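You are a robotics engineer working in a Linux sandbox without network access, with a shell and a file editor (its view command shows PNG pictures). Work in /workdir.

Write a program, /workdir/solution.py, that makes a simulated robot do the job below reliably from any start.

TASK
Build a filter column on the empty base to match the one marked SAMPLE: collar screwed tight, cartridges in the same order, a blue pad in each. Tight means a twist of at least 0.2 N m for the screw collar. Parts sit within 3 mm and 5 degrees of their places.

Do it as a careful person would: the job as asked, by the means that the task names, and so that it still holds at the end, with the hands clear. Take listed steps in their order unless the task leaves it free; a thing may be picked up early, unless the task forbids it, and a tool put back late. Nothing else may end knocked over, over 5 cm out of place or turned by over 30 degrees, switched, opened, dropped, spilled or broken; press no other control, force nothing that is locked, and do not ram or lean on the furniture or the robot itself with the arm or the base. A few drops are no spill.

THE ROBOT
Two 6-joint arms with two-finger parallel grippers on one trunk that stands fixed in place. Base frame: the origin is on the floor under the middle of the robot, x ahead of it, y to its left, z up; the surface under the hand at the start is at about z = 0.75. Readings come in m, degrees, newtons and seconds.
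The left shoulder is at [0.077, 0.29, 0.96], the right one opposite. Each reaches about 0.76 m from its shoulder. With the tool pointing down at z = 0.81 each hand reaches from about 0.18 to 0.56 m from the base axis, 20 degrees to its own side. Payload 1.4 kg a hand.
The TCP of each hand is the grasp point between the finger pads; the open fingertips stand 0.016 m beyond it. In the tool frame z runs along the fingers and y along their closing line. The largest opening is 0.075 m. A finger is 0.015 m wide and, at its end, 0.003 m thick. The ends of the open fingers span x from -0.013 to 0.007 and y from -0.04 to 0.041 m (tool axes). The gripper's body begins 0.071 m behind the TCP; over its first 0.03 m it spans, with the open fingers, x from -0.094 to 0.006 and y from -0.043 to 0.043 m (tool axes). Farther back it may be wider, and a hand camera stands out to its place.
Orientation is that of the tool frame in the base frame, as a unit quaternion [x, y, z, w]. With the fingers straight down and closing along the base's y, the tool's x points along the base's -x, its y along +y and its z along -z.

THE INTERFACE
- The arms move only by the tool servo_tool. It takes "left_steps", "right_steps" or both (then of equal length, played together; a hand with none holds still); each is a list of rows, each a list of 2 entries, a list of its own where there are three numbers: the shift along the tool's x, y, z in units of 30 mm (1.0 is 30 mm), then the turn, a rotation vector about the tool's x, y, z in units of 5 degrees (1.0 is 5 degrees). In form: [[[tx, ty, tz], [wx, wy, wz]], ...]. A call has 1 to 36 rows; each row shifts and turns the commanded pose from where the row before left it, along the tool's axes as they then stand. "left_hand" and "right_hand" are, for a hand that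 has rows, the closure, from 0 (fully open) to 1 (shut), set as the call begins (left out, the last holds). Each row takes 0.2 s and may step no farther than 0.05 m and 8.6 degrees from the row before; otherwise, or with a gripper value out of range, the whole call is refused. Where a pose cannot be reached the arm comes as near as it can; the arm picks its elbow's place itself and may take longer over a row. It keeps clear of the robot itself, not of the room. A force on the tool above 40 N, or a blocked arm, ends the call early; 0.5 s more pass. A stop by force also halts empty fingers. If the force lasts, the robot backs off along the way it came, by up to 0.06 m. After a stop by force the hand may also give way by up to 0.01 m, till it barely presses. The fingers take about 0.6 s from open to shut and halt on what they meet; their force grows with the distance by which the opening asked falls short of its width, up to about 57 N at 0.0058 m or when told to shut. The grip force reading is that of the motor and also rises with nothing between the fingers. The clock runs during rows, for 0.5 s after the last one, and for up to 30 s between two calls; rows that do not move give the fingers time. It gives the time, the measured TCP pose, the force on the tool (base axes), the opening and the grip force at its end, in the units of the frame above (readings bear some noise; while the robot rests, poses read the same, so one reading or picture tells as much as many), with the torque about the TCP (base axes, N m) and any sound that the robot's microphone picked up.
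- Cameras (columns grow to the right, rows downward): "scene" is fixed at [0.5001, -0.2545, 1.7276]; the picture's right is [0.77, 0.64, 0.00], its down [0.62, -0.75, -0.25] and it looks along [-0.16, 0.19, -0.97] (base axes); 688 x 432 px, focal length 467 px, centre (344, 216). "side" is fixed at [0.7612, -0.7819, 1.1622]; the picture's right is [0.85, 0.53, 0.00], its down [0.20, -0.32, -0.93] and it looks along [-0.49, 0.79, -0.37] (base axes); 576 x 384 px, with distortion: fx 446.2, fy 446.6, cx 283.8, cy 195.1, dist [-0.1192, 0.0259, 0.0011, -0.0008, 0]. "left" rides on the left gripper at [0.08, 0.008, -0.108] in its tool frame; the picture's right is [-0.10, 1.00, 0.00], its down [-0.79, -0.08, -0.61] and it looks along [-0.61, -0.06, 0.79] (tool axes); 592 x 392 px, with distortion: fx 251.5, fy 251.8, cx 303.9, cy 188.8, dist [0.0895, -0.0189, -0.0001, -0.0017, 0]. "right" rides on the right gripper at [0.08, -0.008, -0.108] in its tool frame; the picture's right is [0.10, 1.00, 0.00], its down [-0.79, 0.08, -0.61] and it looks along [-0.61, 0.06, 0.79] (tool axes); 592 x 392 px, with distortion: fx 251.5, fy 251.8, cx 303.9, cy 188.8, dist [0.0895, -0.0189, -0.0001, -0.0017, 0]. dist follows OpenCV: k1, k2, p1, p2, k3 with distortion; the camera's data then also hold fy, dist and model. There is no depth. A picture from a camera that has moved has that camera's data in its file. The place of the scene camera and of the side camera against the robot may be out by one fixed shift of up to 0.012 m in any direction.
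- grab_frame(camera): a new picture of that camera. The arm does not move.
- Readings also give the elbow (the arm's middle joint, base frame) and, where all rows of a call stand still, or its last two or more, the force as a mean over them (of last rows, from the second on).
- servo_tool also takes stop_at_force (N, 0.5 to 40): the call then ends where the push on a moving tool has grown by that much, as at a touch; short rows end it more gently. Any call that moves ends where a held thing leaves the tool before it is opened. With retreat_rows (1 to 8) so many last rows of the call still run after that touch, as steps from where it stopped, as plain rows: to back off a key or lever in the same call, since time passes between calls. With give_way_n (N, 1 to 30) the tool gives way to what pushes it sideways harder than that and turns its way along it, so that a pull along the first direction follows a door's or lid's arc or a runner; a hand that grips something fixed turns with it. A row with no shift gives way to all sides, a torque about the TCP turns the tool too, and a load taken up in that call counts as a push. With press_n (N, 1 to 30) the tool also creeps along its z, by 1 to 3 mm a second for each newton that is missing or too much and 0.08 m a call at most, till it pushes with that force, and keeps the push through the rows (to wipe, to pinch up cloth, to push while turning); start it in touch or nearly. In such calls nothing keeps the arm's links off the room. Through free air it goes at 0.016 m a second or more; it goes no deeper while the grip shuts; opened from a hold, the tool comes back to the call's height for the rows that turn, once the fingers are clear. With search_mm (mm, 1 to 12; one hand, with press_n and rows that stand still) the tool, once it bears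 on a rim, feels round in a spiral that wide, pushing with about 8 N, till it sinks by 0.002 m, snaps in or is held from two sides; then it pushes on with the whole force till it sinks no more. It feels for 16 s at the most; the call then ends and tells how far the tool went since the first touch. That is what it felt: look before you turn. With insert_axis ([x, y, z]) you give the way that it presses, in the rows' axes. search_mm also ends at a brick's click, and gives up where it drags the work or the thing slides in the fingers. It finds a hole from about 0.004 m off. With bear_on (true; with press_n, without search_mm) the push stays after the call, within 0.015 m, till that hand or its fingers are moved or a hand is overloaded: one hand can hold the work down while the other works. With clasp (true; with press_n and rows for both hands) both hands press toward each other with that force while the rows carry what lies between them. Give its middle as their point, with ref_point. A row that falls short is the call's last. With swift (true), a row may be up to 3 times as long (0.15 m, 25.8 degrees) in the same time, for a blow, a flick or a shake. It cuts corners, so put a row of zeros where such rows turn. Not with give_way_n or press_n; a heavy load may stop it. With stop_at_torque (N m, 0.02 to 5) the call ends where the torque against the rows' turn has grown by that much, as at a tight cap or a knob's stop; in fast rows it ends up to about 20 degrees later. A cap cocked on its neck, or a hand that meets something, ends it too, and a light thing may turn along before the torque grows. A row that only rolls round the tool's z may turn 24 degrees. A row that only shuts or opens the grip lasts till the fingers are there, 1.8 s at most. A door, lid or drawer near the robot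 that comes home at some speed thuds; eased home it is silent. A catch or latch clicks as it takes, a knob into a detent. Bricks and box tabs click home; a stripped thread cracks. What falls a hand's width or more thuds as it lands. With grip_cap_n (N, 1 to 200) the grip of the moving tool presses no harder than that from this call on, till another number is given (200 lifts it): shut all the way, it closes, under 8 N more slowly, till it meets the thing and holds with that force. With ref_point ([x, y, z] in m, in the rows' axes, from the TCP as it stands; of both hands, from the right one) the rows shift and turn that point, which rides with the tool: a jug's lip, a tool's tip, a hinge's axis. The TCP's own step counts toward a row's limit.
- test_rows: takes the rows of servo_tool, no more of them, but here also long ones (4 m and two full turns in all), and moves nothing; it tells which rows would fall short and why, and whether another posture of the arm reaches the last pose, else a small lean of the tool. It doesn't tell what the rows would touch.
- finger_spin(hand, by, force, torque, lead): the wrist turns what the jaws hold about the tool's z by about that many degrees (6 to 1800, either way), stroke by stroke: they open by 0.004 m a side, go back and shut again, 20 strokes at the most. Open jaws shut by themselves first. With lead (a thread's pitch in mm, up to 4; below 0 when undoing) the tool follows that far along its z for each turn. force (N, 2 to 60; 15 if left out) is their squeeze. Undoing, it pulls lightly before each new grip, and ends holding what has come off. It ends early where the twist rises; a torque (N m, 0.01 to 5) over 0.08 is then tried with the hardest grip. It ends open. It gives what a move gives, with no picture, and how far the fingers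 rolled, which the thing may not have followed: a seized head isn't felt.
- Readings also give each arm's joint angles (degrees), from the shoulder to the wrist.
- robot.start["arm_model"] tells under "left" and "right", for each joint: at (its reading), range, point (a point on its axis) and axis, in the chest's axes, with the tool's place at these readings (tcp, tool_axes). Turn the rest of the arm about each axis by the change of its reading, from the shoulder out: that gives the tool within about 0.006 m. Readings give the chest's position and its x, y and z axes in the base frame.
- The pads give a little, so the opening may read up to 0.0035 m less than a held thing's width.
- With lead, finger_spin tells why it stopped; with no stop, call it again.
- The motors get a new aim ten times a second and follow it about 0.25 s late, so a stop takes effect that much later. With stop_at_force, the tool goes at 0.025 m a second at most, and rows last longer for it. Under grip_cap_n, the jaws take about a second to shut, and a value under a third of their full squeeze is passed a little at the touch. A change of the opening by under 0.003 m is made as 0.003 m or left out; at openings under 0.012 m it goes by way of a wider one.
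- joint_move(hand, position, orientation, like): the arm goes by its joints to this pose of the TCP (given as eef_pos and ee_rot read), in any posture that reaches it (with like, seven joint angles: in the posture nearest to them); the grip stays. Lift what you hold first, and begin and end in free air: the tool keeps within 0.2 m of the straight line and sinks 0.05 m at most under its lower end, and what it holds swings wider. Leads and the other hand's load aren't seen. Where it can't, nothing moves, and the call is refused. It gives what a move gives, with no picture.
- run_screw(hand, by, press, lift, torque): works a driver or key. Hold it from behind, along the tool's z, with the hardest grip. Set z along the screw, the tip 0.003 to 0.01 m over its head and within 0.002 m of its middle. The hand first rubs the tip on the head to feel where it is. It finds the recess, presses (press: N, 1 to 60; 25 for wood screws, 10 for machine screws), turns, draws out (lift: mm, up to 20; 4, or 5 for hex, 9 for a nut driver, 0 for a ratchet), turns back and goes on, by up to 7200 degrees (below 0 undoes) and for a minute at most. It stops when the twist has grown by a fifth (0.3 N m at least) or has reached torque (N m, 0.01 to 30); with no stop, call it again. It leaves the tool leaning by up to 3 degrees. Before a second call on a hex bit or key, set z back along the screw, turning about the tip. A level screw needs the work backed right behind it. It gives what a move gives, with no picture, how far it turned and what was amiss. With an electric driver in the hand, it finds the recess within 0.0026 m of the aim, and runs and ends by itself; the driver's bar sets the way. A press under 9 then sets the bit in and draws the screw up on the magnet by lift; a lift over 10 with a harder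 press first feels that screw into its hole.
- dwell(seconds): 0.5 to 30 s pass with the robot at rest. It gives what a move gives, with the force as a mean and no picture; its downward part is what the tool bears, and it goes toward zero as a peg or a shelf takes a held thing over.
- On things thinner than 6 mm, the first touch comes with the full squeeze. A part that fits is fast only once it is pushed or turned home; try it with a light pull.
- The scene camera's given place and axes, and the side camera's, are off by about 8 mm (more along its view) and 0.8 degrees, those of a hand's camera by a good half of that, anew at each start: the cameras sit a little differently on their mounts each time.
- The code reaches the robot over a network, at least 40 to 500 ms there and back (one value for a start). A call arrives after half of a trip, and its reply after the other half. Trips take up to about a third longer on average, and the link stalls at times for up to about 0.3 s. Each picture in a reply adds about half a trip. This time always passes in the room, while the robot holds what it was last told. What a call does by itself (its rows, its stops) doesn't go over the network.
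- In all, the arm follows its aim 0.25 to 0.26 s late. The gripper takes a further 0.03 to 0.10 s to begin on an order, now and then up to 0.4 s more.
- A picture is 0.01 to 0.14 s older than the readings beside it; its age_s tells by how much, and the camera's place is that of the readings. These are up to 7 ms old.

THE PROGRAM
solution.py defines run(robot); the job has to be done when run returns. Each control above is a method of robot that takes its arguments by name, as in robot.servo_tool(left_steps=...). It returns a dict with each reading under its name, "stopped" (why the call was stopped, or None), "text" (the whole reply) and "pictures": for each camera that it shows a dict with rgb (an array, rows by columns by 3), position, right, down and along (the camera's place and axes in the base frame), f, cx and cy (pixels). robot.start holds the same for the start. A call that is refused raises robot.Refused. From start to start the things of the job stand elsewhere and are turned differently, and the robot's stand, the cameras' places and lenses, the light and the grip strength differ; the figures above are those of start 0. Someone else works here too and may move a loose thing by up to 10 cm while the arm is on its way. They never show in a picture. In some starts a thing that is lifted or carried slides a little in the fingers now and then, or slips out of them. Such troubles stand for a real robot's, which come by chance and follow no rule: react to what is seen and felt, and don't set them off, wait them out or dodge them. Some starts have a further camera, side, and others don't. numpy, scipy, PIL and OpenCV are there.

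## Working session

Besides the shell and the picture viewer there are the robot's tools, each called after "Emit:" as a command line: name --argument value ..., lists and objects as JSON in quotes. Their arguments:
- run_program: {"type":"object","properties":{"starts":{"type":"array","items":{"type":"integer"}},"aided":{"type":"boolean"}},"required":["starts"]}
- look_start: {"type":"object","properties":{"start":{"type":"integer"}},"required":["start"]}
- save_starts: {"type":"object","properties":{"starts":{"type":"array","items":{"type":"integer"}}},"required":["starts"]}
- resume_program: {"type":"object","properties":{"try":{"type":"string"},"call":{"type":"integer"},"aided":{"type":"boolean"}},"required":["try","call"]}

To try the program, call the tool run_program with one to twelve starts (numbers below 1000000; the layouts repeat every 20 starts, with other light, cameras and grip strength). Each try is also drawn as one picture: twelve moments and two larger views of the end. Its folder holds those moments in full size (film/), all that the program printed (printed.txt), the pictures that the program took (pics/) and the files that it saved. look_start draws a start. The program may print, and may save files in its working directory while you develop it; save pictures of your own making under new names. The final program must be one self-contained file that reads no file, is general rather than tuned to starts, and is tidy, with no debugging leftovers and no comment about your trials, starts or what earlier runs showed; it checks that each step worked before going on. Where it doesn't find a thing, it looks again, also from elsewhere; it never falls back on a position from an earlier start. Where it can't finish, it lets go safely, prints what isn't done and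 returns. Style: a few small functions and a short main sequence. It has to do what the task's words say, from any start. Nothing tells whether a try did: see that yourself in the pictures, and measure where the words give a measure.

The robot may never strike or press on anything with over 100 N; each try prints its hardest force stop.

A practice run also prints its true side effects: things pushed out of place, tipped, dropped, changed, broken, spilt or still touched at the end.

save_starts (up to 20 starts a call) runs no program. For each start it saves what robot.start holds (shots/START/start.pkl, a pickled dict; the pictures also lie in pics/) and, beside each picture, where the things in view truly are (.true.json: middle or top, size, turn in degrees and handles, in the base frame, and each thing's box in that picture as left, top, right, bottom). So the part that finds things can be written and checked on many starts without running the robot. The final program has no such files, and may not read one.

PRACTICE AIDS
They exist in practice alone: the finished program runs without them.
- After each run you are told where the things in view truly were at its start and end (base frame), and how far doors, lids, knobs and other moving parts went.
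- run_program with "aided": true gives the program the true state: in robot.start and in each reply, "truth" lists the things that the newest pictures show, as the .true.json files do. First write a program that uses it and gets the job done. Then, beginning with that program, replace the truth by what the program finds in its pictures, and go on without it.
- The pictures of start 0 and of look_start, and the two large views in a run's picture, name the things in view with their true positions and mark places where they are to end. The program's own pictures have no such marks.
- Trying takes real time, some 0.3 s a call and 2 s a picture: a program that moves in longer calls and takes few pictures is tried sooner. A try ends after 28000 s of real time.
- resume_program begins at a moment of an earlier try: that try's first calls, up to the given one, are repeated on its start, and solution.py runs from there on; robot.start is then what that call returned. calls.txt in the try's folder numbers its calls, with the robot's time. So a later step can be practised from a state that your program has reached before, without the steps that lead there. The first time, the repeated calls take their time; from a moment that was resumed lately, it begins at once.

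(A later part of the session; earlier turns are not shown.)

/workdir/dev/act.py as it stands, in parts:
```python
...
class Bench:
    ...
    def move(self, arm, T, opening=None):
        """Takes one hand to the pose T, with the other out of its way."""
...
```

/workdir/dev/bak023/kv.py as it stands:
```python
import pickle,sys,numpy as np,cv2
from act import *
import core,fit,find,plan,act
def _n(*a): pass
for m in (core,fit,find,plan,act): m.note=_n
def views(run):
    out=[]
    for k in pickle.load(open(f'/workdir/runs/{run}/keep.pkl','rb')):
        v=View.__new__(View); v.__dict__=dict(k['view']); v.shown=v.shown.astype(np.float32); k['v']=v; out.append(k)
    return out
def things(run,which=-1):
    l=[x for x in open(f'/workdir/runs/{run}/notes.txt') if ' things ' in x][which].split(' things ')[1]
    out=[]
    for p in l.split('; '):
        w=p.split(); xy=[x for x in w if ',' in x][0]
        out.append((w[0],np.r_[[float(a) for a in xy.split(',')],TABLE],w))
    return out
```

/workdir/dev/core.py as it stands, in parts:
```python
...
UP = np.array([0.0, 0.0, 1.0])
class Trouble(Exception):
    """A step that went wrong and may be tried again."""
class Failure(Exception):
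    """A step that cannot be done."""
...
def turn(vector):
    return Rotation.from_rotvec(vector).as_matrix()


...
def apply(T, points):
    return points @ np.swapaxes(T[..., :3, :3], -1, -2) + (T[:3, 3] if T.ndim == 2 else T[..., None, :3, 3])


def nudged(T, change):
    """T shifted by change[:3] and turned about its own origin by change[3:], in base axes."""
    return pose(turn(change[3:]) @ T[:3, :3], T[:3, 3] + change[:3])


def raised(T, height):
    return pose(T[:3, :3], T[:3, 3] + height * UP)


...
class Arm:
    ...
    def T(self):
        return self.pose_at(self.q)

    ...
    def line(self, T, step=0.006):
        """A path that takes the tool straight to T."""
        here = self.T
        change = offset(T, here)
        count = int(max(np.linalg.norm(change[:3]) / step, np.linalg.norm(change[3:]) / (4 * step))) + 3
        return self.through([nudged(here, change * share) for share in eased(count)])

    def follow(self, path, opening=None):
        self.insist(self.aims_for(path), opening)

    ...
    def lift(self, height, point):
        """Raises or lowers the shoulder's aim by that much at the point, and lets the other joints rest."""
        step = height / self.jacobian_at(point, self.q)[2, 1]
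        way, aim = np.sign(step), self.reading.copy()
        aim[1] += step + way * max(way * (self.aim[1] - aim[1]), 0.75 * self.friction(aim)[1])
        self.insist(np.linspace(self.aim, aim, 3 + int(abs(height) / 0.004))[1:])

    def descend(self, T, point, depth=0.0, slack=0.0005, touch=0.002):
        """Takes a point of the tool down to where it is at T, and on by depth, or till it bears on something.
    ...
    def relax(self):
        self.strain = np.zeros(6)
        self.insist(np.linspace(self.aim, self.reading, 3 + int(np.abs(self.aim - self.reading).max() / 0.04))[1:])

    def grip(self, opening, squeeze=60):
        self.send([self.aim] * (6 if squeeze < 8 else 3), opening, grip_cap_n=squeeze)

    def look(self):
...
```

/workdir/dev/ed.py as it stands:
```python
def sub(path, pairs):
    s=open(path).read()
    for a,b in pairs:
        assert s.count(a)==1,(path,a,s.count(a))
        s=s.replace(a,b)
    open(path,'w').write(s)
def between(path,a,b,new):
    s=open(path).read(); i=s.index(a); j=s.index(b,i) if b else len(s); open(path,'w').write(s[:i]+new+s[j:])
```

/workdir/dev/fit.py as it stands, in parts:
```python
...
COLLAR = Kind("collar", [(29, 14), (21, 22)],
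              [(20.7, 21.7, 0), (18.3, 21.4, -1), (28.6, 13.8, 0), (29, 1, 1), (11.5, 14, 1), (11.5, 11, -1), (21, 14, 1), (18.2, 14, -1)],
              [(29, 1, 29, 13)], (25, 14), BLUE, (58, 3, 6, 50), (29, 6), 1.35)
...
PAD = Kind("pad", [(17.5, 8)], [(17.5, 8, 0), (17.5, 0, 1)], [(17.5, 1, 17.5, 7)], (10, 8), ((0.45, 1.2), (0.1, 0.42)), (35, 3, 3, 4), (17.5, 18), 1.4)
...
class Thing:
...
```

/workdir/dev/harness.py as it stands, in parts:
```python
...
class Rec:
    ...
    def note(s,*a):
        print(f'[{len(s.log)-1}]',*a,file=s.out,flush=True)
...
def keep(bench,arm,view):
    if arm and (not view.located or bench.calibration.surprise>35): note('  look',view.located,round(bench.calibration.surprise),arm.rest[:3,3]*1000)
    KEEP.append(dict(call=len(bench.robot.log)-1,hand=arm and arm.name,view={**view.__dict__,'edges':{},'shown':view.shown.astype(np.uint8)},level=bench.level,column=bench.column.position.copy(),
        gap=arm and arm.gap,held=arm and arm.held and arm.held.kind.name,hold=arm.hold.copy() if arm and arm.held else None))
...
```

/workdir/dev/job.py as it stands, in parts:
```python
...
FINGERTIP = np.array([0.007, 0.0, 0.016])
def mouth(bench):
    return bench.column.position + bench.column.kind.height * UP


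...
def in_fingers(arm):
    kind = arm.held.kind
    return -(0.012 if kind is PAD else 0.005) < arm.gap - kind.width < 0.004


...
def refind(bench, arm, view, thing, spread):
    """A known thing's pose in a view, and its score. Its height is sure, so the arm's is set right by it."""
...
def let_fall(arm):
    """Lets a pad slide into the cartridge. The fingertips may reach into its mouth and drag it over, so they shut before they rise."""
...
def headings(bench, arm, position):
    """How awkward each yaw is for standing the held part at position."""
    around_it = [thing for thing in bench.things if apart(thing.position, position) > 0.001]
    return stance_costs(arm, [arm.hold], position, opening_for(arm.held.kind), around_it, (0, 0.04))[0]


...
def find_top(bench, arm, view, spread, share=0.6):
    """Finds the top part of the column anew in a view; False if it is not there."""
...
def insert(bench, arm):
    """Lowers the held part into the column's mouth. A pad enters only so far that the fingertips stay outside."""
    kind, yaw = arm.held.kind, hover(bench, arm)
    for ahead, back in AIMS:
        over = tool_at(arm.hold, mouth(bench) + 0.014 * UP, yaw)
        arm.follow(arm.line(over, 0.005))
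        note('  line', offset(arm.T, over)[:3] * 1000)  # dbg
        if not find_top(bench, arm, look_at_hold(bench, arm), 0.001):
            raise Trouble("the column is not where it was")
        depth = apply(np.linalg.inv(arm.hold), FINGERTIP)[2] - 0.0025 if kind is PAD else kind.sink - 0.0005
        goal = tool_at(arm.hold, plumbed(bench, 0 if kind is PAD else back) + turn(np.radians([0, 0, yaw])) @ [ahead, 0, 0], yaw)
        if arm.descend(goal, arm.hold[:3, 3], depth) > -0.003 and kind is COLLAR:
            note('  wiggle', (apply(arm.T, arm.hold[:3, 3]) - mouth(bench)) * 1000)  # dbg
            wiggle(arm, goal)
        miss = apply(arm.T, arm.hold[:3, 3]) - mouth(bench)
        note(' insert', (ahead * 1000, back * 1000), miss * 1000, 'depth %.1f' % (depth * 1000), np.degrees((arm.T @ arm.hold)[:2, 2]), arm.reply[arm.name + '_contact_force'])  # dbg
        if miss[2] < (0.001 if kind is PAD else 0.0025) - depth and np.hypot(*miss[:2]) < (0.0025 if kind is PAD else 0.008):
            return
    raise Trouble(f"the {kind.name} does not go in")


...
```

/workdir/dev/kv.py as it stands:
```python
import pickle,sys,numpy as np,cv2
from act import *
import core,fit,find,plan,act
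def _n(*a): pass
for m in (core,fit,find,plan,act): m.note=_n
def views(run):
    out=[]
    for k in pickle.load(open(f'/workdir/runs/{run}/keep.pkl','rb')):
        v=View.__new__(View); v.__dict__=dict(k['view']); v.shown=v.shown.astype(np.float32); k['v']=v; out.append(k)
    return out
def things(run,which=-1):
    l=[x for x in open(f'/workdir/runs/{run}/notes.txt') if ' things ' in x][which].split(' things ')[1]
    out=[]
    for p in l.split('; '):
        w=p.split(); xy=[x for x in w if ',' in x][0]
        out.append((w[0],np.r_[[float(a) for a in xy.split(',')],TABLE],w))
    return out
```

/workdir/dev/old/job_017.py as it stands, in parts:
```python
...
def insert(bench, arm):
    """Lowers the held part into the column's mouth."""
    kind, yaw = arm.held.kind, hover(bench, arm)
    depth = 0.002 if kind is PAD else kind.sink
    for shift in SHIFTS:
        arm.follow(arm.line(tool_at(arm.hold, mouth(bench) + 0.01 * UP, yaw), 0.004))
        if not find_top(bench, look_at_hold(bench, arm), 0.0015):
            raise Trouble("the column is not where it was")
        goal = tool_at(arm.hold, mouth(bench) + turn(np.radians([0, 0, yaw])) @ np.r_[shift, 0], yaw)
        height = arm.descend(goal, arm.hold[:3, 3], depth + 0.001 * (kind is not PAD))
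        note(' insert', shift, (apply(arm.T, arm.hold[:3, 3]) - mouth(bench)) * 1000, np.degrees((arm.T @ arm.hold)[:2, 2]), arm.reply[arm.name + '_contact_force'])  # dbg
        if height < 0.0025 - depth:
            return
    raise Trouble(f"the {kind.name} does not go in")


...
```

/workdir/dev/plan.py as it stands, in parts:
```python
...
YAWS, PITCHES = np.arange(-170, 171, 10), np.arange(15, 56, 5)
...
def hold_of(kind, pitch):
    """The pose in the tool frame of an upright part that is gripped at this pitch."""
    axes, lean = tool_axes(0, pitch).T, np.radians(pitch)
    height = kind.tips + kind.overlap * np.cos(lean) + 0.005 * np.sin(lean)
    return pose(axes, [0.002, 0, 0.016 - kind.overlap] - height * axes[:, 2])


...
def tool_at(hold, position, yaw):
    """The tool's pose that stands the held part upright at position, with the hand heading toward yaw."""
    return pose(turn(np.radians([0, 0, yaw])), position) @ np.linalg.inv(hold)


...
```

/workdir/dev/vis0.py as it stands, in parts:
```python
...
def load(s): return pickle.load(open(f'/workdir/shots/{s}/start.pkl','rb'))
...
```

View /tmp/a.png

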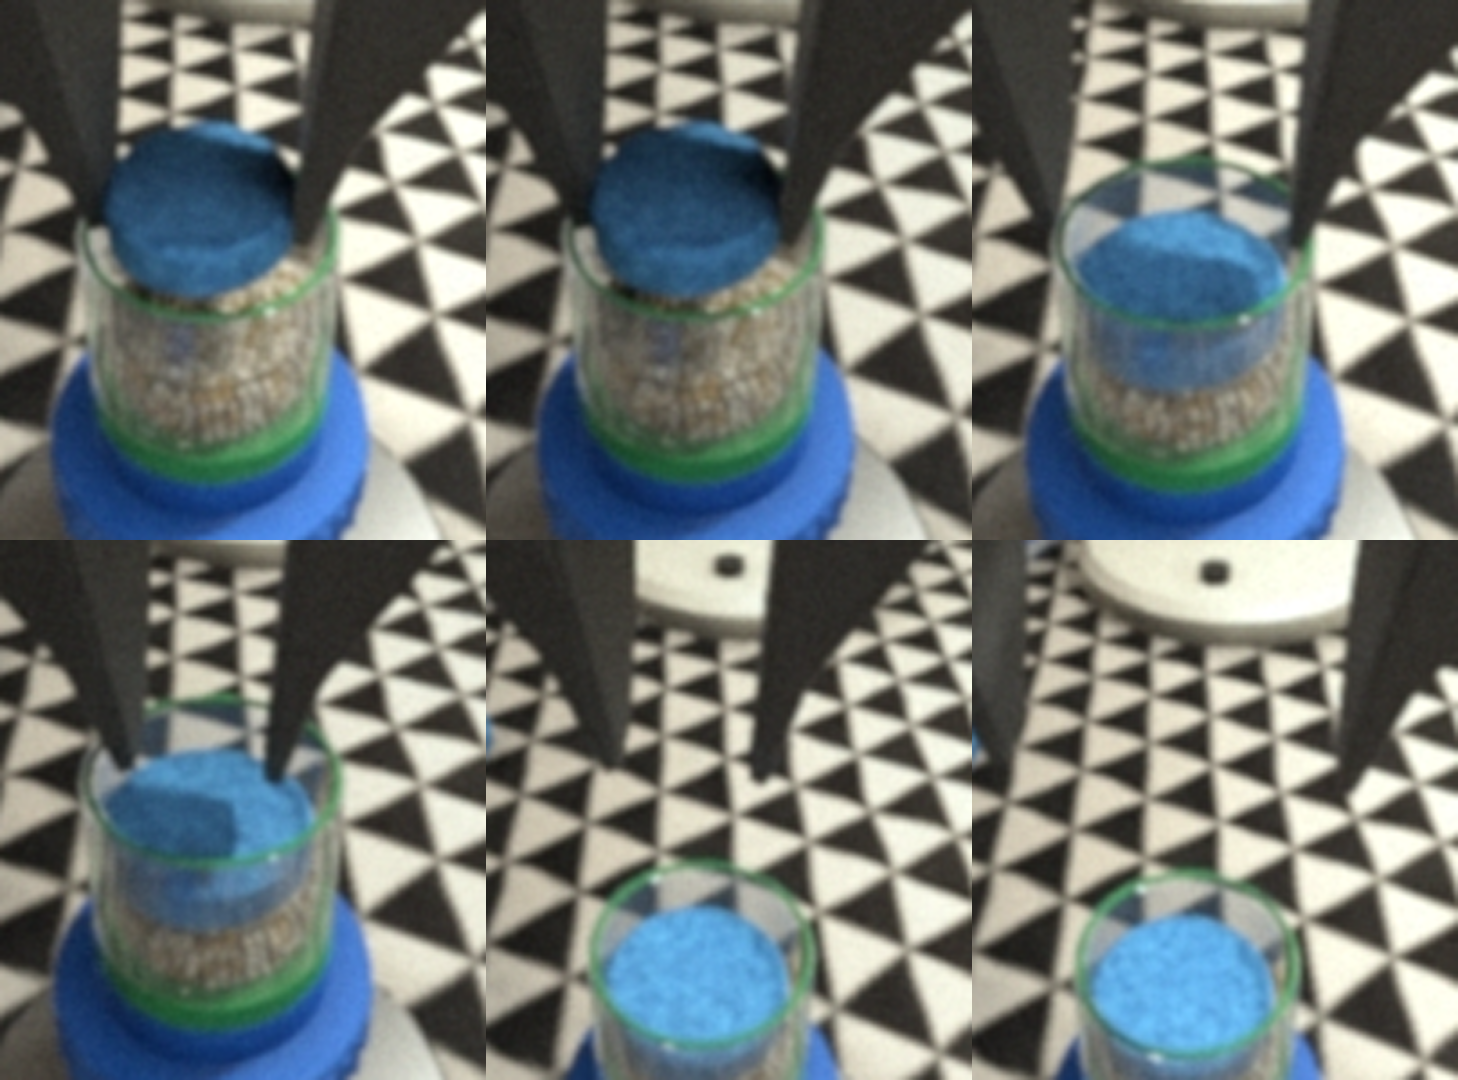

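```bash
cd /workdir/dev; python - <<'E'
from ed import between
between('job.py','def let_fall(arm):','def headings(','''def let_fall(arm):
    """Lets a pad slide into the cartridge. Fingertips that touch its rim would drag it over, so they move little till they have risen."""
    arm.relax()
    arm.grip(PAD.width + 0.0005, 2)
    note('  eased %.1f' % (arm.gap * 1000))  # dbg
    arm.grip(arm.gap - 0.0035, PAD.squeeze)
    arm.follow(arm.line(raised(arm.T, 0.045)))
    arm.grip(0.02, PAD.squeeze)
    note('  shut %.1f' % (arm.gap * 1000))  # dbg
    if in_fingers(arm):
        raise Trouble("the pad does not leave the fingers")
    arm.held = None


''')
E
cat > inject3.py <<'E'

CAP=4000
_add=add
def add(bench,kind,colour=None):
    if kind is not PAD: return _add(bench,kind,colour)
    rnd=np.random.default_rng(SEED); arm=bench.arms[0]
    for trial in range(NT):
        pitch=rnd.choice([15,25,35,45]); hold=nudged(hold_of(PAD,pitch),[0,arm.middle,0,0,0,0]); arm.hold=hold; arm.held=Thing(PAD,mouth(bench))
        costs=headings(bench,arm,mouth(bench)); arm.held=None
        if np.isinf(costs.min()): continue
        yaw=YAWS[costs.argmin()]
        bench.move(arm,tool_at(hold,mouth(bench)+0.03*UP,yaw),0.029)
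        arm.follow(arm.line(tool_at(hold,mouth(bench)+0.014*UP,yaw),0.005))
        find_top(bench,arm,bench.look(arm),0.002)
        tip=rnd.uniform(-0.002,0.0005); side=rnd.uniform(-0.002,0.002); fz=apply(np.linalg.inv(hold),FINGERTIP)[2]
        goal=tool_at(hold,mouth(bench)+turn(np.radians([0,0,yaw]))@[0.0005,side,0],yaw)
        arm.descend(goal,hold[:3,3],fz-tip)
        miss=turn(np.radians([0,0,-yaw]))@(apply(arm.T,hold[:3,3])-mouth(bench)); arm.held=Thing(PAD,mouth(bench))
        old=trial>=NEW
        (let_go if old else let_fall)(arm)
        top=bench.top(); T,s=refind(bench,arm,bench.look(arm),top,0.002)
        print(trial,'old' if old else 'new',pitch,'tip %.1f side %.1f'%((miss[2]+fz)*1000,miss[1]*1000),'score %.2f'%s,((T[:3,3]-top.position)*1000).round(1))
        if s<0.8: break
    raise Failure('test over')
E
grep -n 'fetch pad' ../runs/047_start307/notes.txt | head -1; echo "SEED=1;NT=44;NEW=32" > /tmp/p.py; RES="'047_start307',288" ./mk.sh core.py fit.py find.py plan.py act.py harness.py job.py inject3.py /tmp/p.py; sed -n '/^\[28[0-9]\]/p' ../runs/047_start307/notes.txt | cut -c1-120
```

```text
198:[289] fetch pad None [0.38 0.12 0.75] right cost 0.3 yaw 50 pitch 20.0 False 533.5
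[280]    d 2.8 0.7 -0.2 1.21 4
[281]    d -2.1 1.6 -0.2 1.01 4
[282]    d -6.0 1.3 -0.2 1.11 4
[283]    d -6.0 1.1 -0.1 1.46 4
[284]    d -8.4 1.9 -0.1 1.36 4
[284]  insert (0.5, 1.2) [-0.39 -0.28 -8.4 ] depth 7.5 [1.19 0.16] [-3.3, -1.3, 2.6]
[289]  sits cartridge 1.40 -0.07 True False [-0.58  0.14  0.81] [ 0.1  -0.56]
[289] fetch pad None [0.38 0.12 0.75] right cost 0.3 yaw 50 pitch 20.0 False 533.5
```

```bash
cd /workdir/dev; RES="'047_start307',289" ./mk.sh core.py fit.py find.py plan.py act.py harness.py job.py inject3.py /tmp/p.py; tail -3 ../solution.py; grep -n '^def experiment\|^def run' ../solution.py
```

```text
    raise Failure('test over')
SEED=1;NT=44;NEW=32
RESUME=('047_start307',289)
1237:def run(robot):
1762:def experiment(robot):
```

Emit:
resume_program --try "047_start307" --call 289

```text
start 307: the program ran to its end; ended at 1299 s after 504 calls; force stops 0; side effects: none; picture: runs/049_start307/film.png
truly, at the start (base frame, m): column base middle [0.527, -0.135, 0.778], turned -167.0 degrees; quartz cartridge middle [0.423, -0.24, 0.772], turned -174.0 degrees; strainer pad middle [0.4, 0.001, 0.754], turned 75.0 degrees; carbon cartridge middle [0.365, -0.331, 0.772], turned 15.0 degrees; strainer pad middle [0.645, 0.042, 0.754], turned -161.0 degrees; porcelain cartridge middle [0.507, -0.243, 0.772], turned -173.0 degrees; strainer pad middle [0.38, 0.201, 0.754], turned -139.0 degrees; granite cartridge middle [0.406, -0.442, 0.772], turned -75.0 degrees; strainer pad middle [0.384, 0.118, 0.754], turned -98.0 degrees; filling hopper middle [0.537, 0.001, 0.769], turned -4.0 degrees; dust cover middle [0.458, -0.337, 0.762], turned 22.0 degrees; screw collar middle [0.396, -0.137, 0.761], turned -45.0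 degrees; sample column middle [0.545, 0.105, 0.88], turned -90.0 degrees
truly, at the end (base frame, m): column base middle [0.526, -0.136, 0.778], turned -169.0 degrees; quartz cartridge middle [0.53, -0.133, 0.834], turned -140.0 degrees; strainer pad middle [0.4, 0.001, 0.754], turned 75.0 degrees; carbon cartridge middle [0.365, -0.331, 0.772], turned 15.0 degrees; strainer pad middle [0.645, 0.042, 0.754], turned -161.0 degrees; porcelain cartridge middle [0.507, -0.243, 0.772], turned -173.0 degrees; strainer pad middle [0.38, 0.201, 0.754], turned -139.0 degrees; granite cartridge middle [0.406, -0.442, 0.772], turned -75.0 degrees; strainer pad middle [0.384, 0.118, 0.754], turned -98.0 degrees; filling hopper middle [0.537, 0.001, 0.769], turned -4.0 degrees; dust cover middle [0.458, -0.337, 0.762], turned 22.0 degrees; screw collar middle [0.526, -0.136, 0.807], turned 128.0 degrees
truly, parts that move: lamp button slides from 0 (shut) to 3 (open) mm: -0 at the start, -0 to -0 on the way, -0 at the end
Mishap: the cartridge is not where it was.
0 new 25 tip 0.8 side -2.5 score 1.44 [0.1 0.5 0. ]
1 new 35 tip 1.0 side -1.1 score 1.47 [-0.1  0.2  0. ]
2 new 45 tip -0.9 side -0.4 score 1.29 [0.7 0.1 0. ]
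3 new 25 tip -0.5 side -1.6 score 1.44 [ 0.4 -0.4  0. ]
4 new 45 tip -1.3 side -1.5 score 1.29 [0.3 0.3 0. ]
5 new 45 tip 0.2 side -0.4 score 1.31 [-0.3 -0.2  0. ]
6 new 15 tip -1.4 side -0.1 score 1.53 [-0.1  0.   0. ]
7 new 25 tip -2.6 side 0.3 score 1.43 [ 0.2 -0.2  0. ]
8 new 15 tip -0.9 side 0.3 score 1.52 [0.4 0.  0. ]
9 new 45 tip 0.1 side 3.4 score 1.22 [-0.1 -0.3  0. ]
10 new 15 tip -0.4 side -1.1 score 1.50 [-0.6 -0.2  0. ]
11 new 35 tip -3.5 side 2.0 score 1.44 [-0.3  0.9  0. ]
12 new 25 tip -2.4 side 1.2 score 1.40 [0.1 0.1 0. ]
13 new 35 tip 0.3 side 2.3 score 1.43 [ 0.9 -1.   0. ]
14 new 45 tip -2.3 side -1.0 score 1.22 [-1.  -0.3  0. ]
15 new 45 tip -1.4 side -2.1 score 1.21 [-1.6 -0.6  0. ]
16 new 25 tip -0.7 side -0.1 score 1.32 [0.4 1.  0. ]
17 new 35 tip -0.7 side 2.1 score 1.32 [ 0.5 -0.4  0. ]
18 new 35 tip -0.2 side 0.3 score 1.36 [-0.2 -0.4  0. ]
19 new 35 tip -1.1 side 1.8 score 1.36 [ 0.1 -0.   0. ]
20 new 15 tip -0.8 side -0.8 score 1.44 [-0.2  0.1  0. ]
21 new 35 tip -2.1 side -1.1 score 1.32 [-0.1  0.2  0. ]
22 new 25 tip -0.0 side 1.5 score 1.35 [ 0.6 -0.4  0. ]
23 new 15 tip 0.0 side -1.3 score 0.69 [-0.6  2.   0. ]
Stopped, because test over. Not done: its pad, the black cartridge, its pad, the yellow cartridge, its pad, the white cartridge, its pad, the hopper, the cover.
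```

```bash
cd /workdir/dev; tail -14 ../runs/049_start307/notes.txt | cut -c1-130; grep eased ../runs/049_start307/notes.txt | awk '{printf "%s ", $3}'; echo; python - <<'E'
import pickle
log=pickle.load(open('/workdir/runs/049_start307/log.pkl','rb'))
n=len(log)
for i in range(n-26,n-3): o=log[i][2]; print(i,log[i][0],o.get('t'),o.get('right_eef_pos'),o.get('right_finger_gap'),o.get('right_finger_force'),o.get('right_contact_force'))
E
python - <<'E'
import pickle
K=pickle.load(open('/workdir/runs/049_start307/keep.pkl','rb')); print([k['call'] for k in K][-3:])
E
python ov.py 049_start307 775,790 4 240,365,30,200
```

```text
[769]   eased 35.3
[772]   shut 19.5
[773]    refind True 0.5
[776]    refind True 0.6
[776]   top cartridge 1.37 [ 0.54 -0.33  0.  ]
[777]    d 6.8 0.3 0.0 1.1 1
[778]    d -0.2 3.0 -7.0 1.58 1
[779]    d -3.0 4.0 -9.3 1.71 1
[781]   eased 30.4
[784]   shut 20.8
[785]    refind True 0.2
[785] FAILURE test over
[793] done 1299.4
[793] cpu 68
35.3 35.3 35.3 35.3 31.7 35.0 32.0 31.4 31.7 35.0 31.4 30.0 30.7 35.6 30.4 31.0 32.0 35.6 35.6 35.6 30.7 30.4 35.3 30.4 
768 servo_tool 1251.5 [0.5207, -0.1359, 0.8755] 0.0294 0.1 [4.0, 2.3, 1.9]
769 servo_tool 1253.4 [0.5205, -0.1357, 0.8755] 0.0353 0.0 [4.8, 1.4, 1.8]
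770 servo_tool 1255.2 [0.5204, -0.1357, 0.8754] 0.0323 0.4 [4.3, 1.4, 1.4]
771 servo_tool 1257.9 [0.5175, -0.1369, 0.9184] 0.0323 0.0 [-1.1, -0.6, -4.6]
772 servo_tool 1260.3 [0.5175, -0.1372, 0.9191] 0.0195 0.1 [0.5, 0.8, -4.0]
773 grab_frame None None None None None
774 servo_tool 1263.1 [0.5241, -0.1382, 0.9043] 0.0294 0.1 [-12.8, -5.0, -3.9]
775 servo_tool 1264.8 [0.523, -0.1367, 0.8864] 0.0294 0.0 [1.0, 0.0, 3.0]
776 grab_frame None None None None None
777 servo_tool 1266.4 [0.5276, -0.1347, 0.8831] 0.0294 0.1 [5.1, 2.0, 2.3]
778 servo_tool 1267.5 [0.524, -0.1369, 0.8758] 0.0294 0.1 [3.9, 1.9, 3.2]
779 servo_tool 1268.6 [0.5228, -0.1378, 0.873] 0.0294 0.0 [2.5, -0.1, 3.9]
780 servo_tool 1269.7 [0.524, -0.1375, 0.8722] 0.029 0.0 [8.6, 4.1, 3.1]
781 servo_tool 1276.3 [0.524, -0.1376, 0.8723] 0.0304 0.0 [9.5, 4.2, 3.5]
782 servo_tool 1278.6 [0.522, -0.1384, 0.8697] 0.0264 0.1 [-1.1, 1.3, 0.6]
783 servo_tool 1281.2 [0.5187, -0.1397, 0.9095] 0.0264 0.1 [-13.0, -3.0, -3.8]
784 servo_tool 1283.3 [0.5185, -0.1396, 0.9094] 0.0208 0.1 [-6.0, -1.3, -1.5]
785 grab_frame None None None None None
786 servo_tool 1285.0 [0.5174, -0.1404, 0.9081] 0.0208 0.0 [7.1, 3.2, 3.0]
787 servo_tool 1286.5 [0.5173, -0.1404, 0.908] 0.0396 0.1 [8.7, 3.0, 2.2]
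788 servo_tool 1289.5 [0.5179, -0.1405, 0.9475] 0.0396 0.0 [11.9, 3.4, 2.8]
789 joint_move 1290.4 [0.5175, -0.1401, 0.9473] 0.0396 0.2 [0.7, 0.3, -0.1]
790 servo_tool 1291.4 [0.5175, -0.1401, 0.9473] 0.0396 0.1 [0.9, 1.0, 0.4]
[773, 776, 785]
```

View /tmp/a.png

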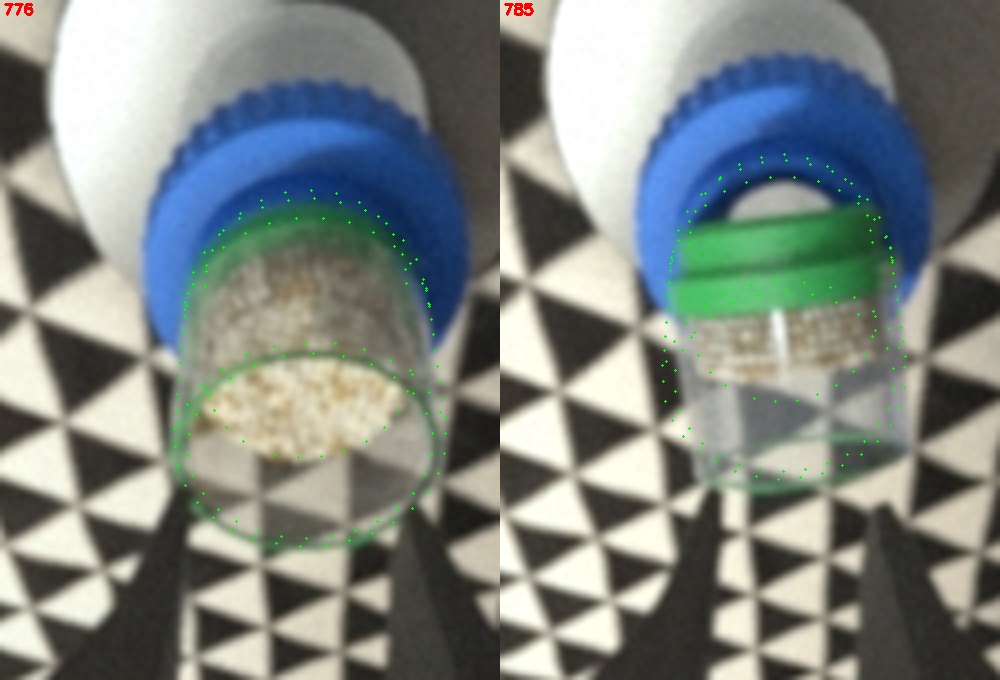

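```bash
cd /workdir/dev; python - <<'E'
from ed import between, sub
between('job.py','def let_fall(arm):','def headings(','''def let_fall(arm):
    """Lets a pad slide into the cartridge, which the fingertips must not drag along: they open little, and shut if they are wedged in it."""
    arm.relax()
    arm.grip(PAD.width + 0.0005, 2)
    note('  eased %.1f' % (arm.gap * 1000))  # dbg
    if arm.gap < PAD.width - 0.001:
        arm.grip(0.015, PAD.squeeze)
    arm.follow(arm.line(raised(arm.T, 0.045)))
    arm.grip(0.015, PAD.squeeze)
    note('  shut %.1f' % (arm.gap * 1000))  # dbg
    if in_fingers(arm):
        raise Trouble("the pad does not leave the fingers")
    arm.held = None


''')
sub('job.py',[
("""FINGERTIP)[2] - 0.0025 if kind is PAD""","""FINGERTIP)[2] - 0.004 if kind is PAD"""),
("""        if arm.descend(goal, arm.hold[:3, 3], depth) > -0.003 and kind is COLLAR:
""","""        short = depth + arm.descend(goal, arm.hold[:3, 3], depth)
        if kind is PAD and short < -0.002:
            note('  too low %.1f' % (short * 1000))  # dbg
            arm.lift(-short - 0.0005, arm.hold[:3, 3])
        if kind is COLLAR and short > 0.0025:
"""),
("""(0.001 if kind is PAD else 0.0025) - depth""","""0.0025 - depth"""),
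("""A pad enters only so far that the fingertips stay outside.""","""A pad stops where the fingertips are still clear of the rim."""),
])
E
echo "SEED=2;NT=50;NEW=50" > /tmp/p.py; RES="'047_start307',289" ./mk.sh core.py fit.py find.py plan.py act.py harness.py job.py inject3.py /tmp/p.py; sed -n '/^def insert/,/^def blueness/p' job.py
```

```text
def insert(bench, arm):
    """Lowers the held part into the column's mouth. A pad stops where the fingertips are still clear of the rim."""
    kind, yaw = arm.held.kind, hover(bench, arm)
    for ahead, back in AIMS:
        over = tool_at(arm.hold, mouth(bench) + 0.014 * UP, yaw)
        arm.follow(arm.line(over, 0.005))
        note('  line', offset(arm.T, over)[:3] * 1000)  # dbg
        if not find_top(bench, arm, look_at_hold(bench, arm), 0.001):
            raise Trouble("the column is not where it was")
        depth = apply(np.linalg.inv(arm.hold), FINGERTIP)[2] - 0.004 if kind is PAD else kind.sink - 0.0005
        goal = tool_at(arm.hold, plumbed(bench, 0 if kind is PAD else back) + turn(np.radians([0, 0, yaw])) @ [ahead, 0, 0], yaw)
        short = depth + arm.descend(goal, arm.hold[:3, 3], depth)
        if kind is PAD and short < -0.002:
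            note('  too low %.1f' % (short * 1000))  # dbg
            arm.lift(-short - 0.0005, arm.hold[:3, 3])
        if kind is COLLAR and short > 0.0025:
            note('  wiggle', (apply(arm.T, arm.hold[:3, 3]) - mouth(bench)) * 1000)  # dbg
            wiggle(arm, goal)
        miss = apply(arm.T, arm.hold[:3, 3]) - mouth(bench)
        note(' insert', (ahead * 1000, back * 1000), miss * 1000, 'depth %.1f' % (depth * 1000), np.degrees((arm.T @ arm.hold)[:2, 2]), arm.reply[arm.name + '_contact_force'])  # dbg
        if miss[2] < 0.0025 - depth and np.hypot(*miss[:2]) < (0.0025 if kind is PAD else 0.008):
            return
    raise Trouble(f"the {kind.name} does not go in")


def blueness(view, points):
```

Emit:
resume_program --try "047_start307" --call 289

```text
start 307: the program ran to its end; ended at 711 s after 92 calls; force stops 0; side effects: none; picture: runs/050_start307/film.png
truly, at the start (base frame, m): column base middle [0.527, -0.135, 0.778], turned -167.0 degrees; quartz cartridge middle [0.423, -0.24, 0.772], turned -174.0 degrees; strainer pad middle [0.4, 0.001, 0.754], turned 75.0 degrees; carbon cartridge middle [0.365, -0.331, 0.772], turned 15.0 degrees; strainer pad middle [0.645, 0.042, 0.754], turned -161.0 degrees; porcelain cartridge middle [0.507, -0.243, 0.772], turned -173.0 degrees; strainer pad middle [0.38, 0.201, 0.754], turned -139.0 degrees; granite cartridge middle [0.406, -0.442, 0.772], turned -75.0 degrees; strainer pad middle [0.384, 0.118, 0.754], turned -98.0 degrees; filling hopper middle [0.537, 0.001, 0.769], turned -4.0 degrees; dust cover middle [0.458, -0.337, 0.762], turned 22.0 degrees; screw collar middle [0.396, -0.137, 0.761], turned -45.0 degrees; sample column middle [0.545,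 0.105, 0.88], turned -90.0 degrees
truly, at the end (base frame, m): column base middle [0.526, -0.136, 0.778], turned -169.0 degrees; quartz cartridge middle [0.741, -0.265, 0.771], turned 138.0 degrees; strainer pad middle [0.4, 0.001, 0.754], turned 75.0 degrees; carbon cartridge middle [0.365, -0.331, 0.772], turned 15.0 degrees; strainer pad middle [0.645, 0.042, 0.754], turned -161.0 degrees; porcelain cartridge middle [0.507, -0.243, 0.772], turned -173.0 degrees; strainer pad middle [0.38, 0.201, 0.754], turned -139.0 degrees; granite cartridge middle [0.406, -0.442, 0.772], turned -75.0 degrees; strainer pad middle [0.384, 0.118, 0.754], turned -98.0 degrees; filling hopper middle [0.537, 0.001, 0.769], turned -4.0 degrees; dust cover middle [0.458, -0.337, 0.762], turned 22.0 degrees; screw collar middle [0.526, -0.136, 0.807], turned 128.0 degrees
truly, parts that move: lamp button slides from 0 (shut) to 3 (open) mm: -0 at the start, -0 to -0 on the way, -0 at the end
Mishap: the cartridge is not where it was.
0 new 45 tip -5.9 side 1.5 score 1.31 [-1.2  0.4  0. ]
1 new 25 tip -2.6 side -1.0 score 1.46 [ 0.2 -0.2  0. ]
2 new 45 tip -2.9 side -1.8 score 1.33 [-0.1 -0.4  0. ]
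3 new 35 tip -0.6 side 0.6 score 0.49 [-0.9 -0.9  0. ]
Stopped, because test over. Not done: its pad, the black cartridge, its pad, the yellow cartridge, its pad, the white cartridge, its pad, the hopper, the cover.
```

```bash
cd /workdir; ls dev runs | head -150; grep -n "eased\|TRIAL\|trial" runs/050_start307/notes.txt | tail -20
```

```text
dev:
act.py
an1.py
an10.py
an11.py
an12.py
an13.py
an2.py
an3.py
an4.py
an5.py
an6.py
an7.py
an8.py
an9.py
bak023
bak029
bak035
bak040
bak044
cap.py
cloth0.py
cloth1.py
core.py
crops.py
e1.py
e10.py
e11.py
e12.py
e13.py
e14.py
e15.py
e2.py
e3.py
e4.py
e6.py
e7.py
e8.py
e9.py
ed.py
final.sh
final_v1.py
find.py
fit.py
harness.py
head.txt
inject.py
inject2.py
inject3.py
job.py
joints.py
kv.py
lib0.py
m44.py
meas.py
mk.sh
mont.py
names.py
old
ov.py
plan.py
plot.py
q.py
replay.py
res.py
ringmap.py
rp.py
steps.py
t1.py
t39.py
t_247.py
t_250.py
t_257.py
t_295.py
t_askew.py
t_band.py
t_block.py
t_col.py
t_col2.py
t_core.py
t_core2.py
t_core3.py
t_crop.py
t_det.py
t_dims.py
t_dry.py
t_dry2.py
t_edge.py
t_eff.py
t_find.py
t_fit.py
t_gate.py
t_grip.py
t_h.py
t_hold.py
t_lag.py
t_lag2.py
t_lean.py
t_mount.py
t_pad.py
t_pad2.py
t_plan.py
t_plan2.py
t_pulse.py
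t_reach.py
t_rect.py
t_rim.py
t_ring.py
t_scene.py
t_sits.py
t_sits2.py
t_sits3.py
t_tint.py
t_tint2.py
t_track.py
t_turn.py
t_turn2.py
tidy042.py
vis0.py
x0.py
x1.py

runs:
002_start0
003_start0
003_start1
004_start0
005_start0
006_start0
007_start0
008_start0
009_start0
010_start0
011_start0
012_start0
014_start0
014_start3
015_start14
015_start18
015_start2
015_start24
015_start27
015_start39
017_start0
018_start0
018_start25
018_start47
019_start0
020_start0
021_start0
211:[311]   eased 28.4
222:[331]   eased 31.0
235:[350]   eased 31.0
247:[370]   eased 35.0
```

```bash
cd /workdir/dev; wc -l core.py fit.py find.py plan.py act.py job.py harness.py inject3.py; cat act.py
```

```text
  604 core.py
  141 fit.py
  123 find.py
  168 plan.py
  174 act.py
  542 job.py
   37 harness.py
   24 inject3.py
 1813 total
from plan import *

# ---------------------------------------------------------------- the work place

LOOSE = [COLLAR, CARTRIDGE, PAD, HOPPER, COVER]
# Places (yaw, pitch, x, y, z) from which the right hand looks over the table; the left hand's are mirrored.
STATIONS = [(0, 5, 0.33, -0.3, 0.95), (60, 20, 0.4, -0.25, 0.92), (-20, 25, 0.4, -0.15, 0.9),
            (30, 35, 0.55, -0.2, 0.95), (70, 15, 0.4, -0.4, 1.0), (10, 15, 0.35, -0.2, 0.87)]


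class Bench:
    """The arms, and what is known about the things on the table."""

    def __init__(self, robot):
        self.robot, self.calibration = robot, Calibration()
        self.arms = [Arm(robot, name, self.calibration) for name in HANDS]
        self.sample, self.column = Thing(SAMPLE, [np.inf] * 3), Thing(column_of(0), [np.inf] * 3)
        self.loose, self.placed, self.level, self.axis = [], None, 0, None

    @property
    def things(self):
        return [thing for thing in [self.sample, self.column, self.placed] + self.loose if thing and thing.found]

    def top(self):
        """The column's top part."""
        kind, z = STACK[self.level - 1] if self.level else (self.column.kind, 0)
        return Thing(kind, self.column.position + z / 1000 * UP)

    def park(self, arm):
        """Folds an arm away, with what it holds upright."""
        goal = PARK.copy()
        goal[3] -= np.radians(pitch_of(arm.hold) - 20) if arm.held else 0
        if np.abs(arm.q - goal).max() > 0.15:
            arm.follow(route(arm, goal, self.things))

    def move(self, arm, T, opening=None):
        """Takes one hand to the pose T, with the other out of its way."""
        goal, reached = arm.joints_for(T)
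        if not reached:
            raise Trouble(f"the {arm.name} arm cannot reach there")
        for other in self.arms:
            if other is not arm:
                self.park(other)
        arm.follow(route(arm, goal, self.things), opening)

    def look(self, arm):
        view, balls = arm.look(), hand_shape(arm.gap)
        fingers = balls[balls[:, 3] == 0, :3]
        roots = fingers[fingers[:, 2] < -0.05]
        for points in (fingers[fingers[:, 1] > 0], fingers[fingers[:, 1] < 0], np.vstack([roots, roots - 0.04 * UP])):
            view.hide(apply(view.tool, points))
        keep(self, arm, view)  # dbg
        return view

    def views_of(self, point, yaws, *stance):
        """Views of a point with either hand's camera, one after the other."""
        for yaw in yaws:
            for arm in self.arms if point[1] < 0.1 else self.arms[::-1]:
                try:
                    T = vantage(arm, point, self.things, yaw, *stance)
                except Trouble:
                    continue
                self.move(arm, T, OPEN)
                yield self.look(arm)

    def scene(self):
        view = View(self.robot.grab_frame(camera="scene")["pictures"]["scene"])
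        view.corners = cloth_corners(view, 1.0)
        if self.calibration.scene is None:
            self.calibration.map_from(view)
        view.T = self.calibration.scene_pose()
        keep(self, None, view)  # dbg
        return view

    def tour(self, arm):
        """Views from those of the arm's stations that are clear, drawn back a little where need be."""
        side, views = -np.sign(arm.points[0, 1]), []
        for yaw, pitch, x, y, z in STATIONS:
            poses = np.array([pose(tool_axes(side * yaw, pitch), [x - back, side * y, z]) for back in (0, 0.04, 0.08)])
            q, reached = arm.joints_for(poses)
            clear = poses[reached & (clearance(arm, q, hand_shape(OPEN), self.things) > 0.045)]
            if len(clear):
                self.move(arm, clear[0], OPEN)
                views.append(self.look(arm))
        return [view for view in views if view.located]

    def track(self, chart, thing, other):
        """Finds the sample or the column, or follows it if it has been moved."""
        here = outline_scores(chart.view, thing.kind, thing.T, np.zeros((1, 6)), 1.6)[0] if thing.found else 0
        chart = copy(chart)
        chart.blot(other)
        for new in chart.detect([thing.kind], max(0.7, here + 0.3)):
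            if not thing.found or apart(new.position, thing.position) < min(0.13, apart(new.position, other.position)):
                note(' track', thing.kind is SAMPLE, thing.position, new.position, here, new.score)  # dbg
                thing.T = new.T
                break

    def refresh(self, view):
        """Brings the list of things up to date with a view."""
        chart = Chart(view)
        self.track(chart, self.sample, self.column)
        self.track(chart, self.column, self.sample)
        for thing in filter(None, (self.sample, self.column, self.placed)):
            chart.blot(thing)
        self.loose = [thing for thing in self.loose if not chart.bare(thing)]
        for new in chart.detect(LOOSE):
            old = min(self.loose, key=lambda thing: apart(thing.position, new.position), default=None)
            sure = new.score > (0.6 if new.seen_from > 0.8 else new.kind.least if new.seen_from < 0.43 else np.inf)
            if old is None or apart(old.position, new.position) > 0.028:
                old = new
                self.loose += [new] * bool(sure)
            elif new.kind is old.kind:
                old.score = max(old.score, new.score)
                if new.seen_from < max(old.seen_from, 0.3) and (sure or old.seen_from > 0.5 or apart(old.position, new.position) < 0.008):
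                    old.T, old.seen_from, old.doubts = new.T, new.seen_from, min(old.doubts, 1) if sure else old.doubts
            elif sure and new.seen_from < 0.5 and (new.score > old.score or old.seen_from > 0.5 or old.doubts):
                old.kind, old.T, old.score, old.seen_from, old.doubts = new.kind, new.T, new.score, new.seen_from, 0
            old.colour = (chart.colour(old) or old.colour) if old.kind is CARTRIDGE else None
        return chart

    def survey(self):
        """Folds the arms away, finds the things and learns the errors of the cameras and arms."""
        for arm in self.arms:
            arm.follow(arm.sweep(np.r_[arm.q[0], PARK[1:]]), OPEN)
            arm.follow(arm.sweep(PARK))
        scene, views = self.scene(), []
        for arm in self.arms + [None]:
            self.sample.T[:3, 3], self.column.T[:3, 3], self.loose = np.inf, np.inf, []
            scene.T = self.calibration.scene_pose()
            self.refresh(scene)
            for view in views:
                self.calibration.refit(view)
                self.refresh(view)
            views += self.tour(arm) if arm else []
        self.calibration.fix_map()
        note_things(self)  # dbg

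    def search(self):
        """Looks again, from above and with both hands."""
        for arm in self.arms:
            self.park(arm)
        self.refresh(self.scene())
        for arm in self.arms:
            for view in self.tour(arm):
                self.refresh(view)

    def comb(self, wanted):
        """Has a close look at what was only seen from afar, then at the table bit by bit, till wanted() finds something."""
        spots = [thing.position for thing in self.loose if thing.seen_from > 0.43 and thing.position[0] < 0.7]
        for spot in spots + [np.array([x, y, TABLE]) for x in (0.38, 0.58) for y in np.arange(-0.45, 0.4, 0.16)]:
            if wanted():
                break
            for view in islice(self.views_of(spot, (None,), 15, (0.27, 0.32)), 1):
                note(' comb', spot)  # dbg
                self.refresh(view)


def read_sample(bench):
    """The colours of the sample's cartridges, from the bottom up."""
    heights = [z / 1000 for kind, z in STACK if kind is CARTRIDGE]
    if not (bench.sample.found and bench.column.found):
        raise Trouble("the sample or the empty base is not in sight")
    for view in bench.views_of(bench.sample.position + 0.12 * UP, (None, -40, 40), 30, (0.24, 0.3), 8):
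        T, score = fit_outline([view], SAMPLE, bench.sample.T, FLOOR * 0.005)
        chart = Chart(view)
        bands = [chart.band(T[:3, 3] + z * UP) for z in heights]
        note('sample', bands, score, (T[:3, 3] - bench.sample.position) * 1000)  # dbg
        if score > 0.7 and all(band is not None for band in bands):
            plain = [band[0] for band in bands if colour_name(band, 0) == "white"] or [0]
            order = [colour_name(band, np.mean(plain)) for band in bands]
            if len(set(order)) == len(order) and np.ptp(plain) > 0.08:
                bench.sample.T = T
                return order
    raise Trouble("the sample's cartridges cannot be made out")
```

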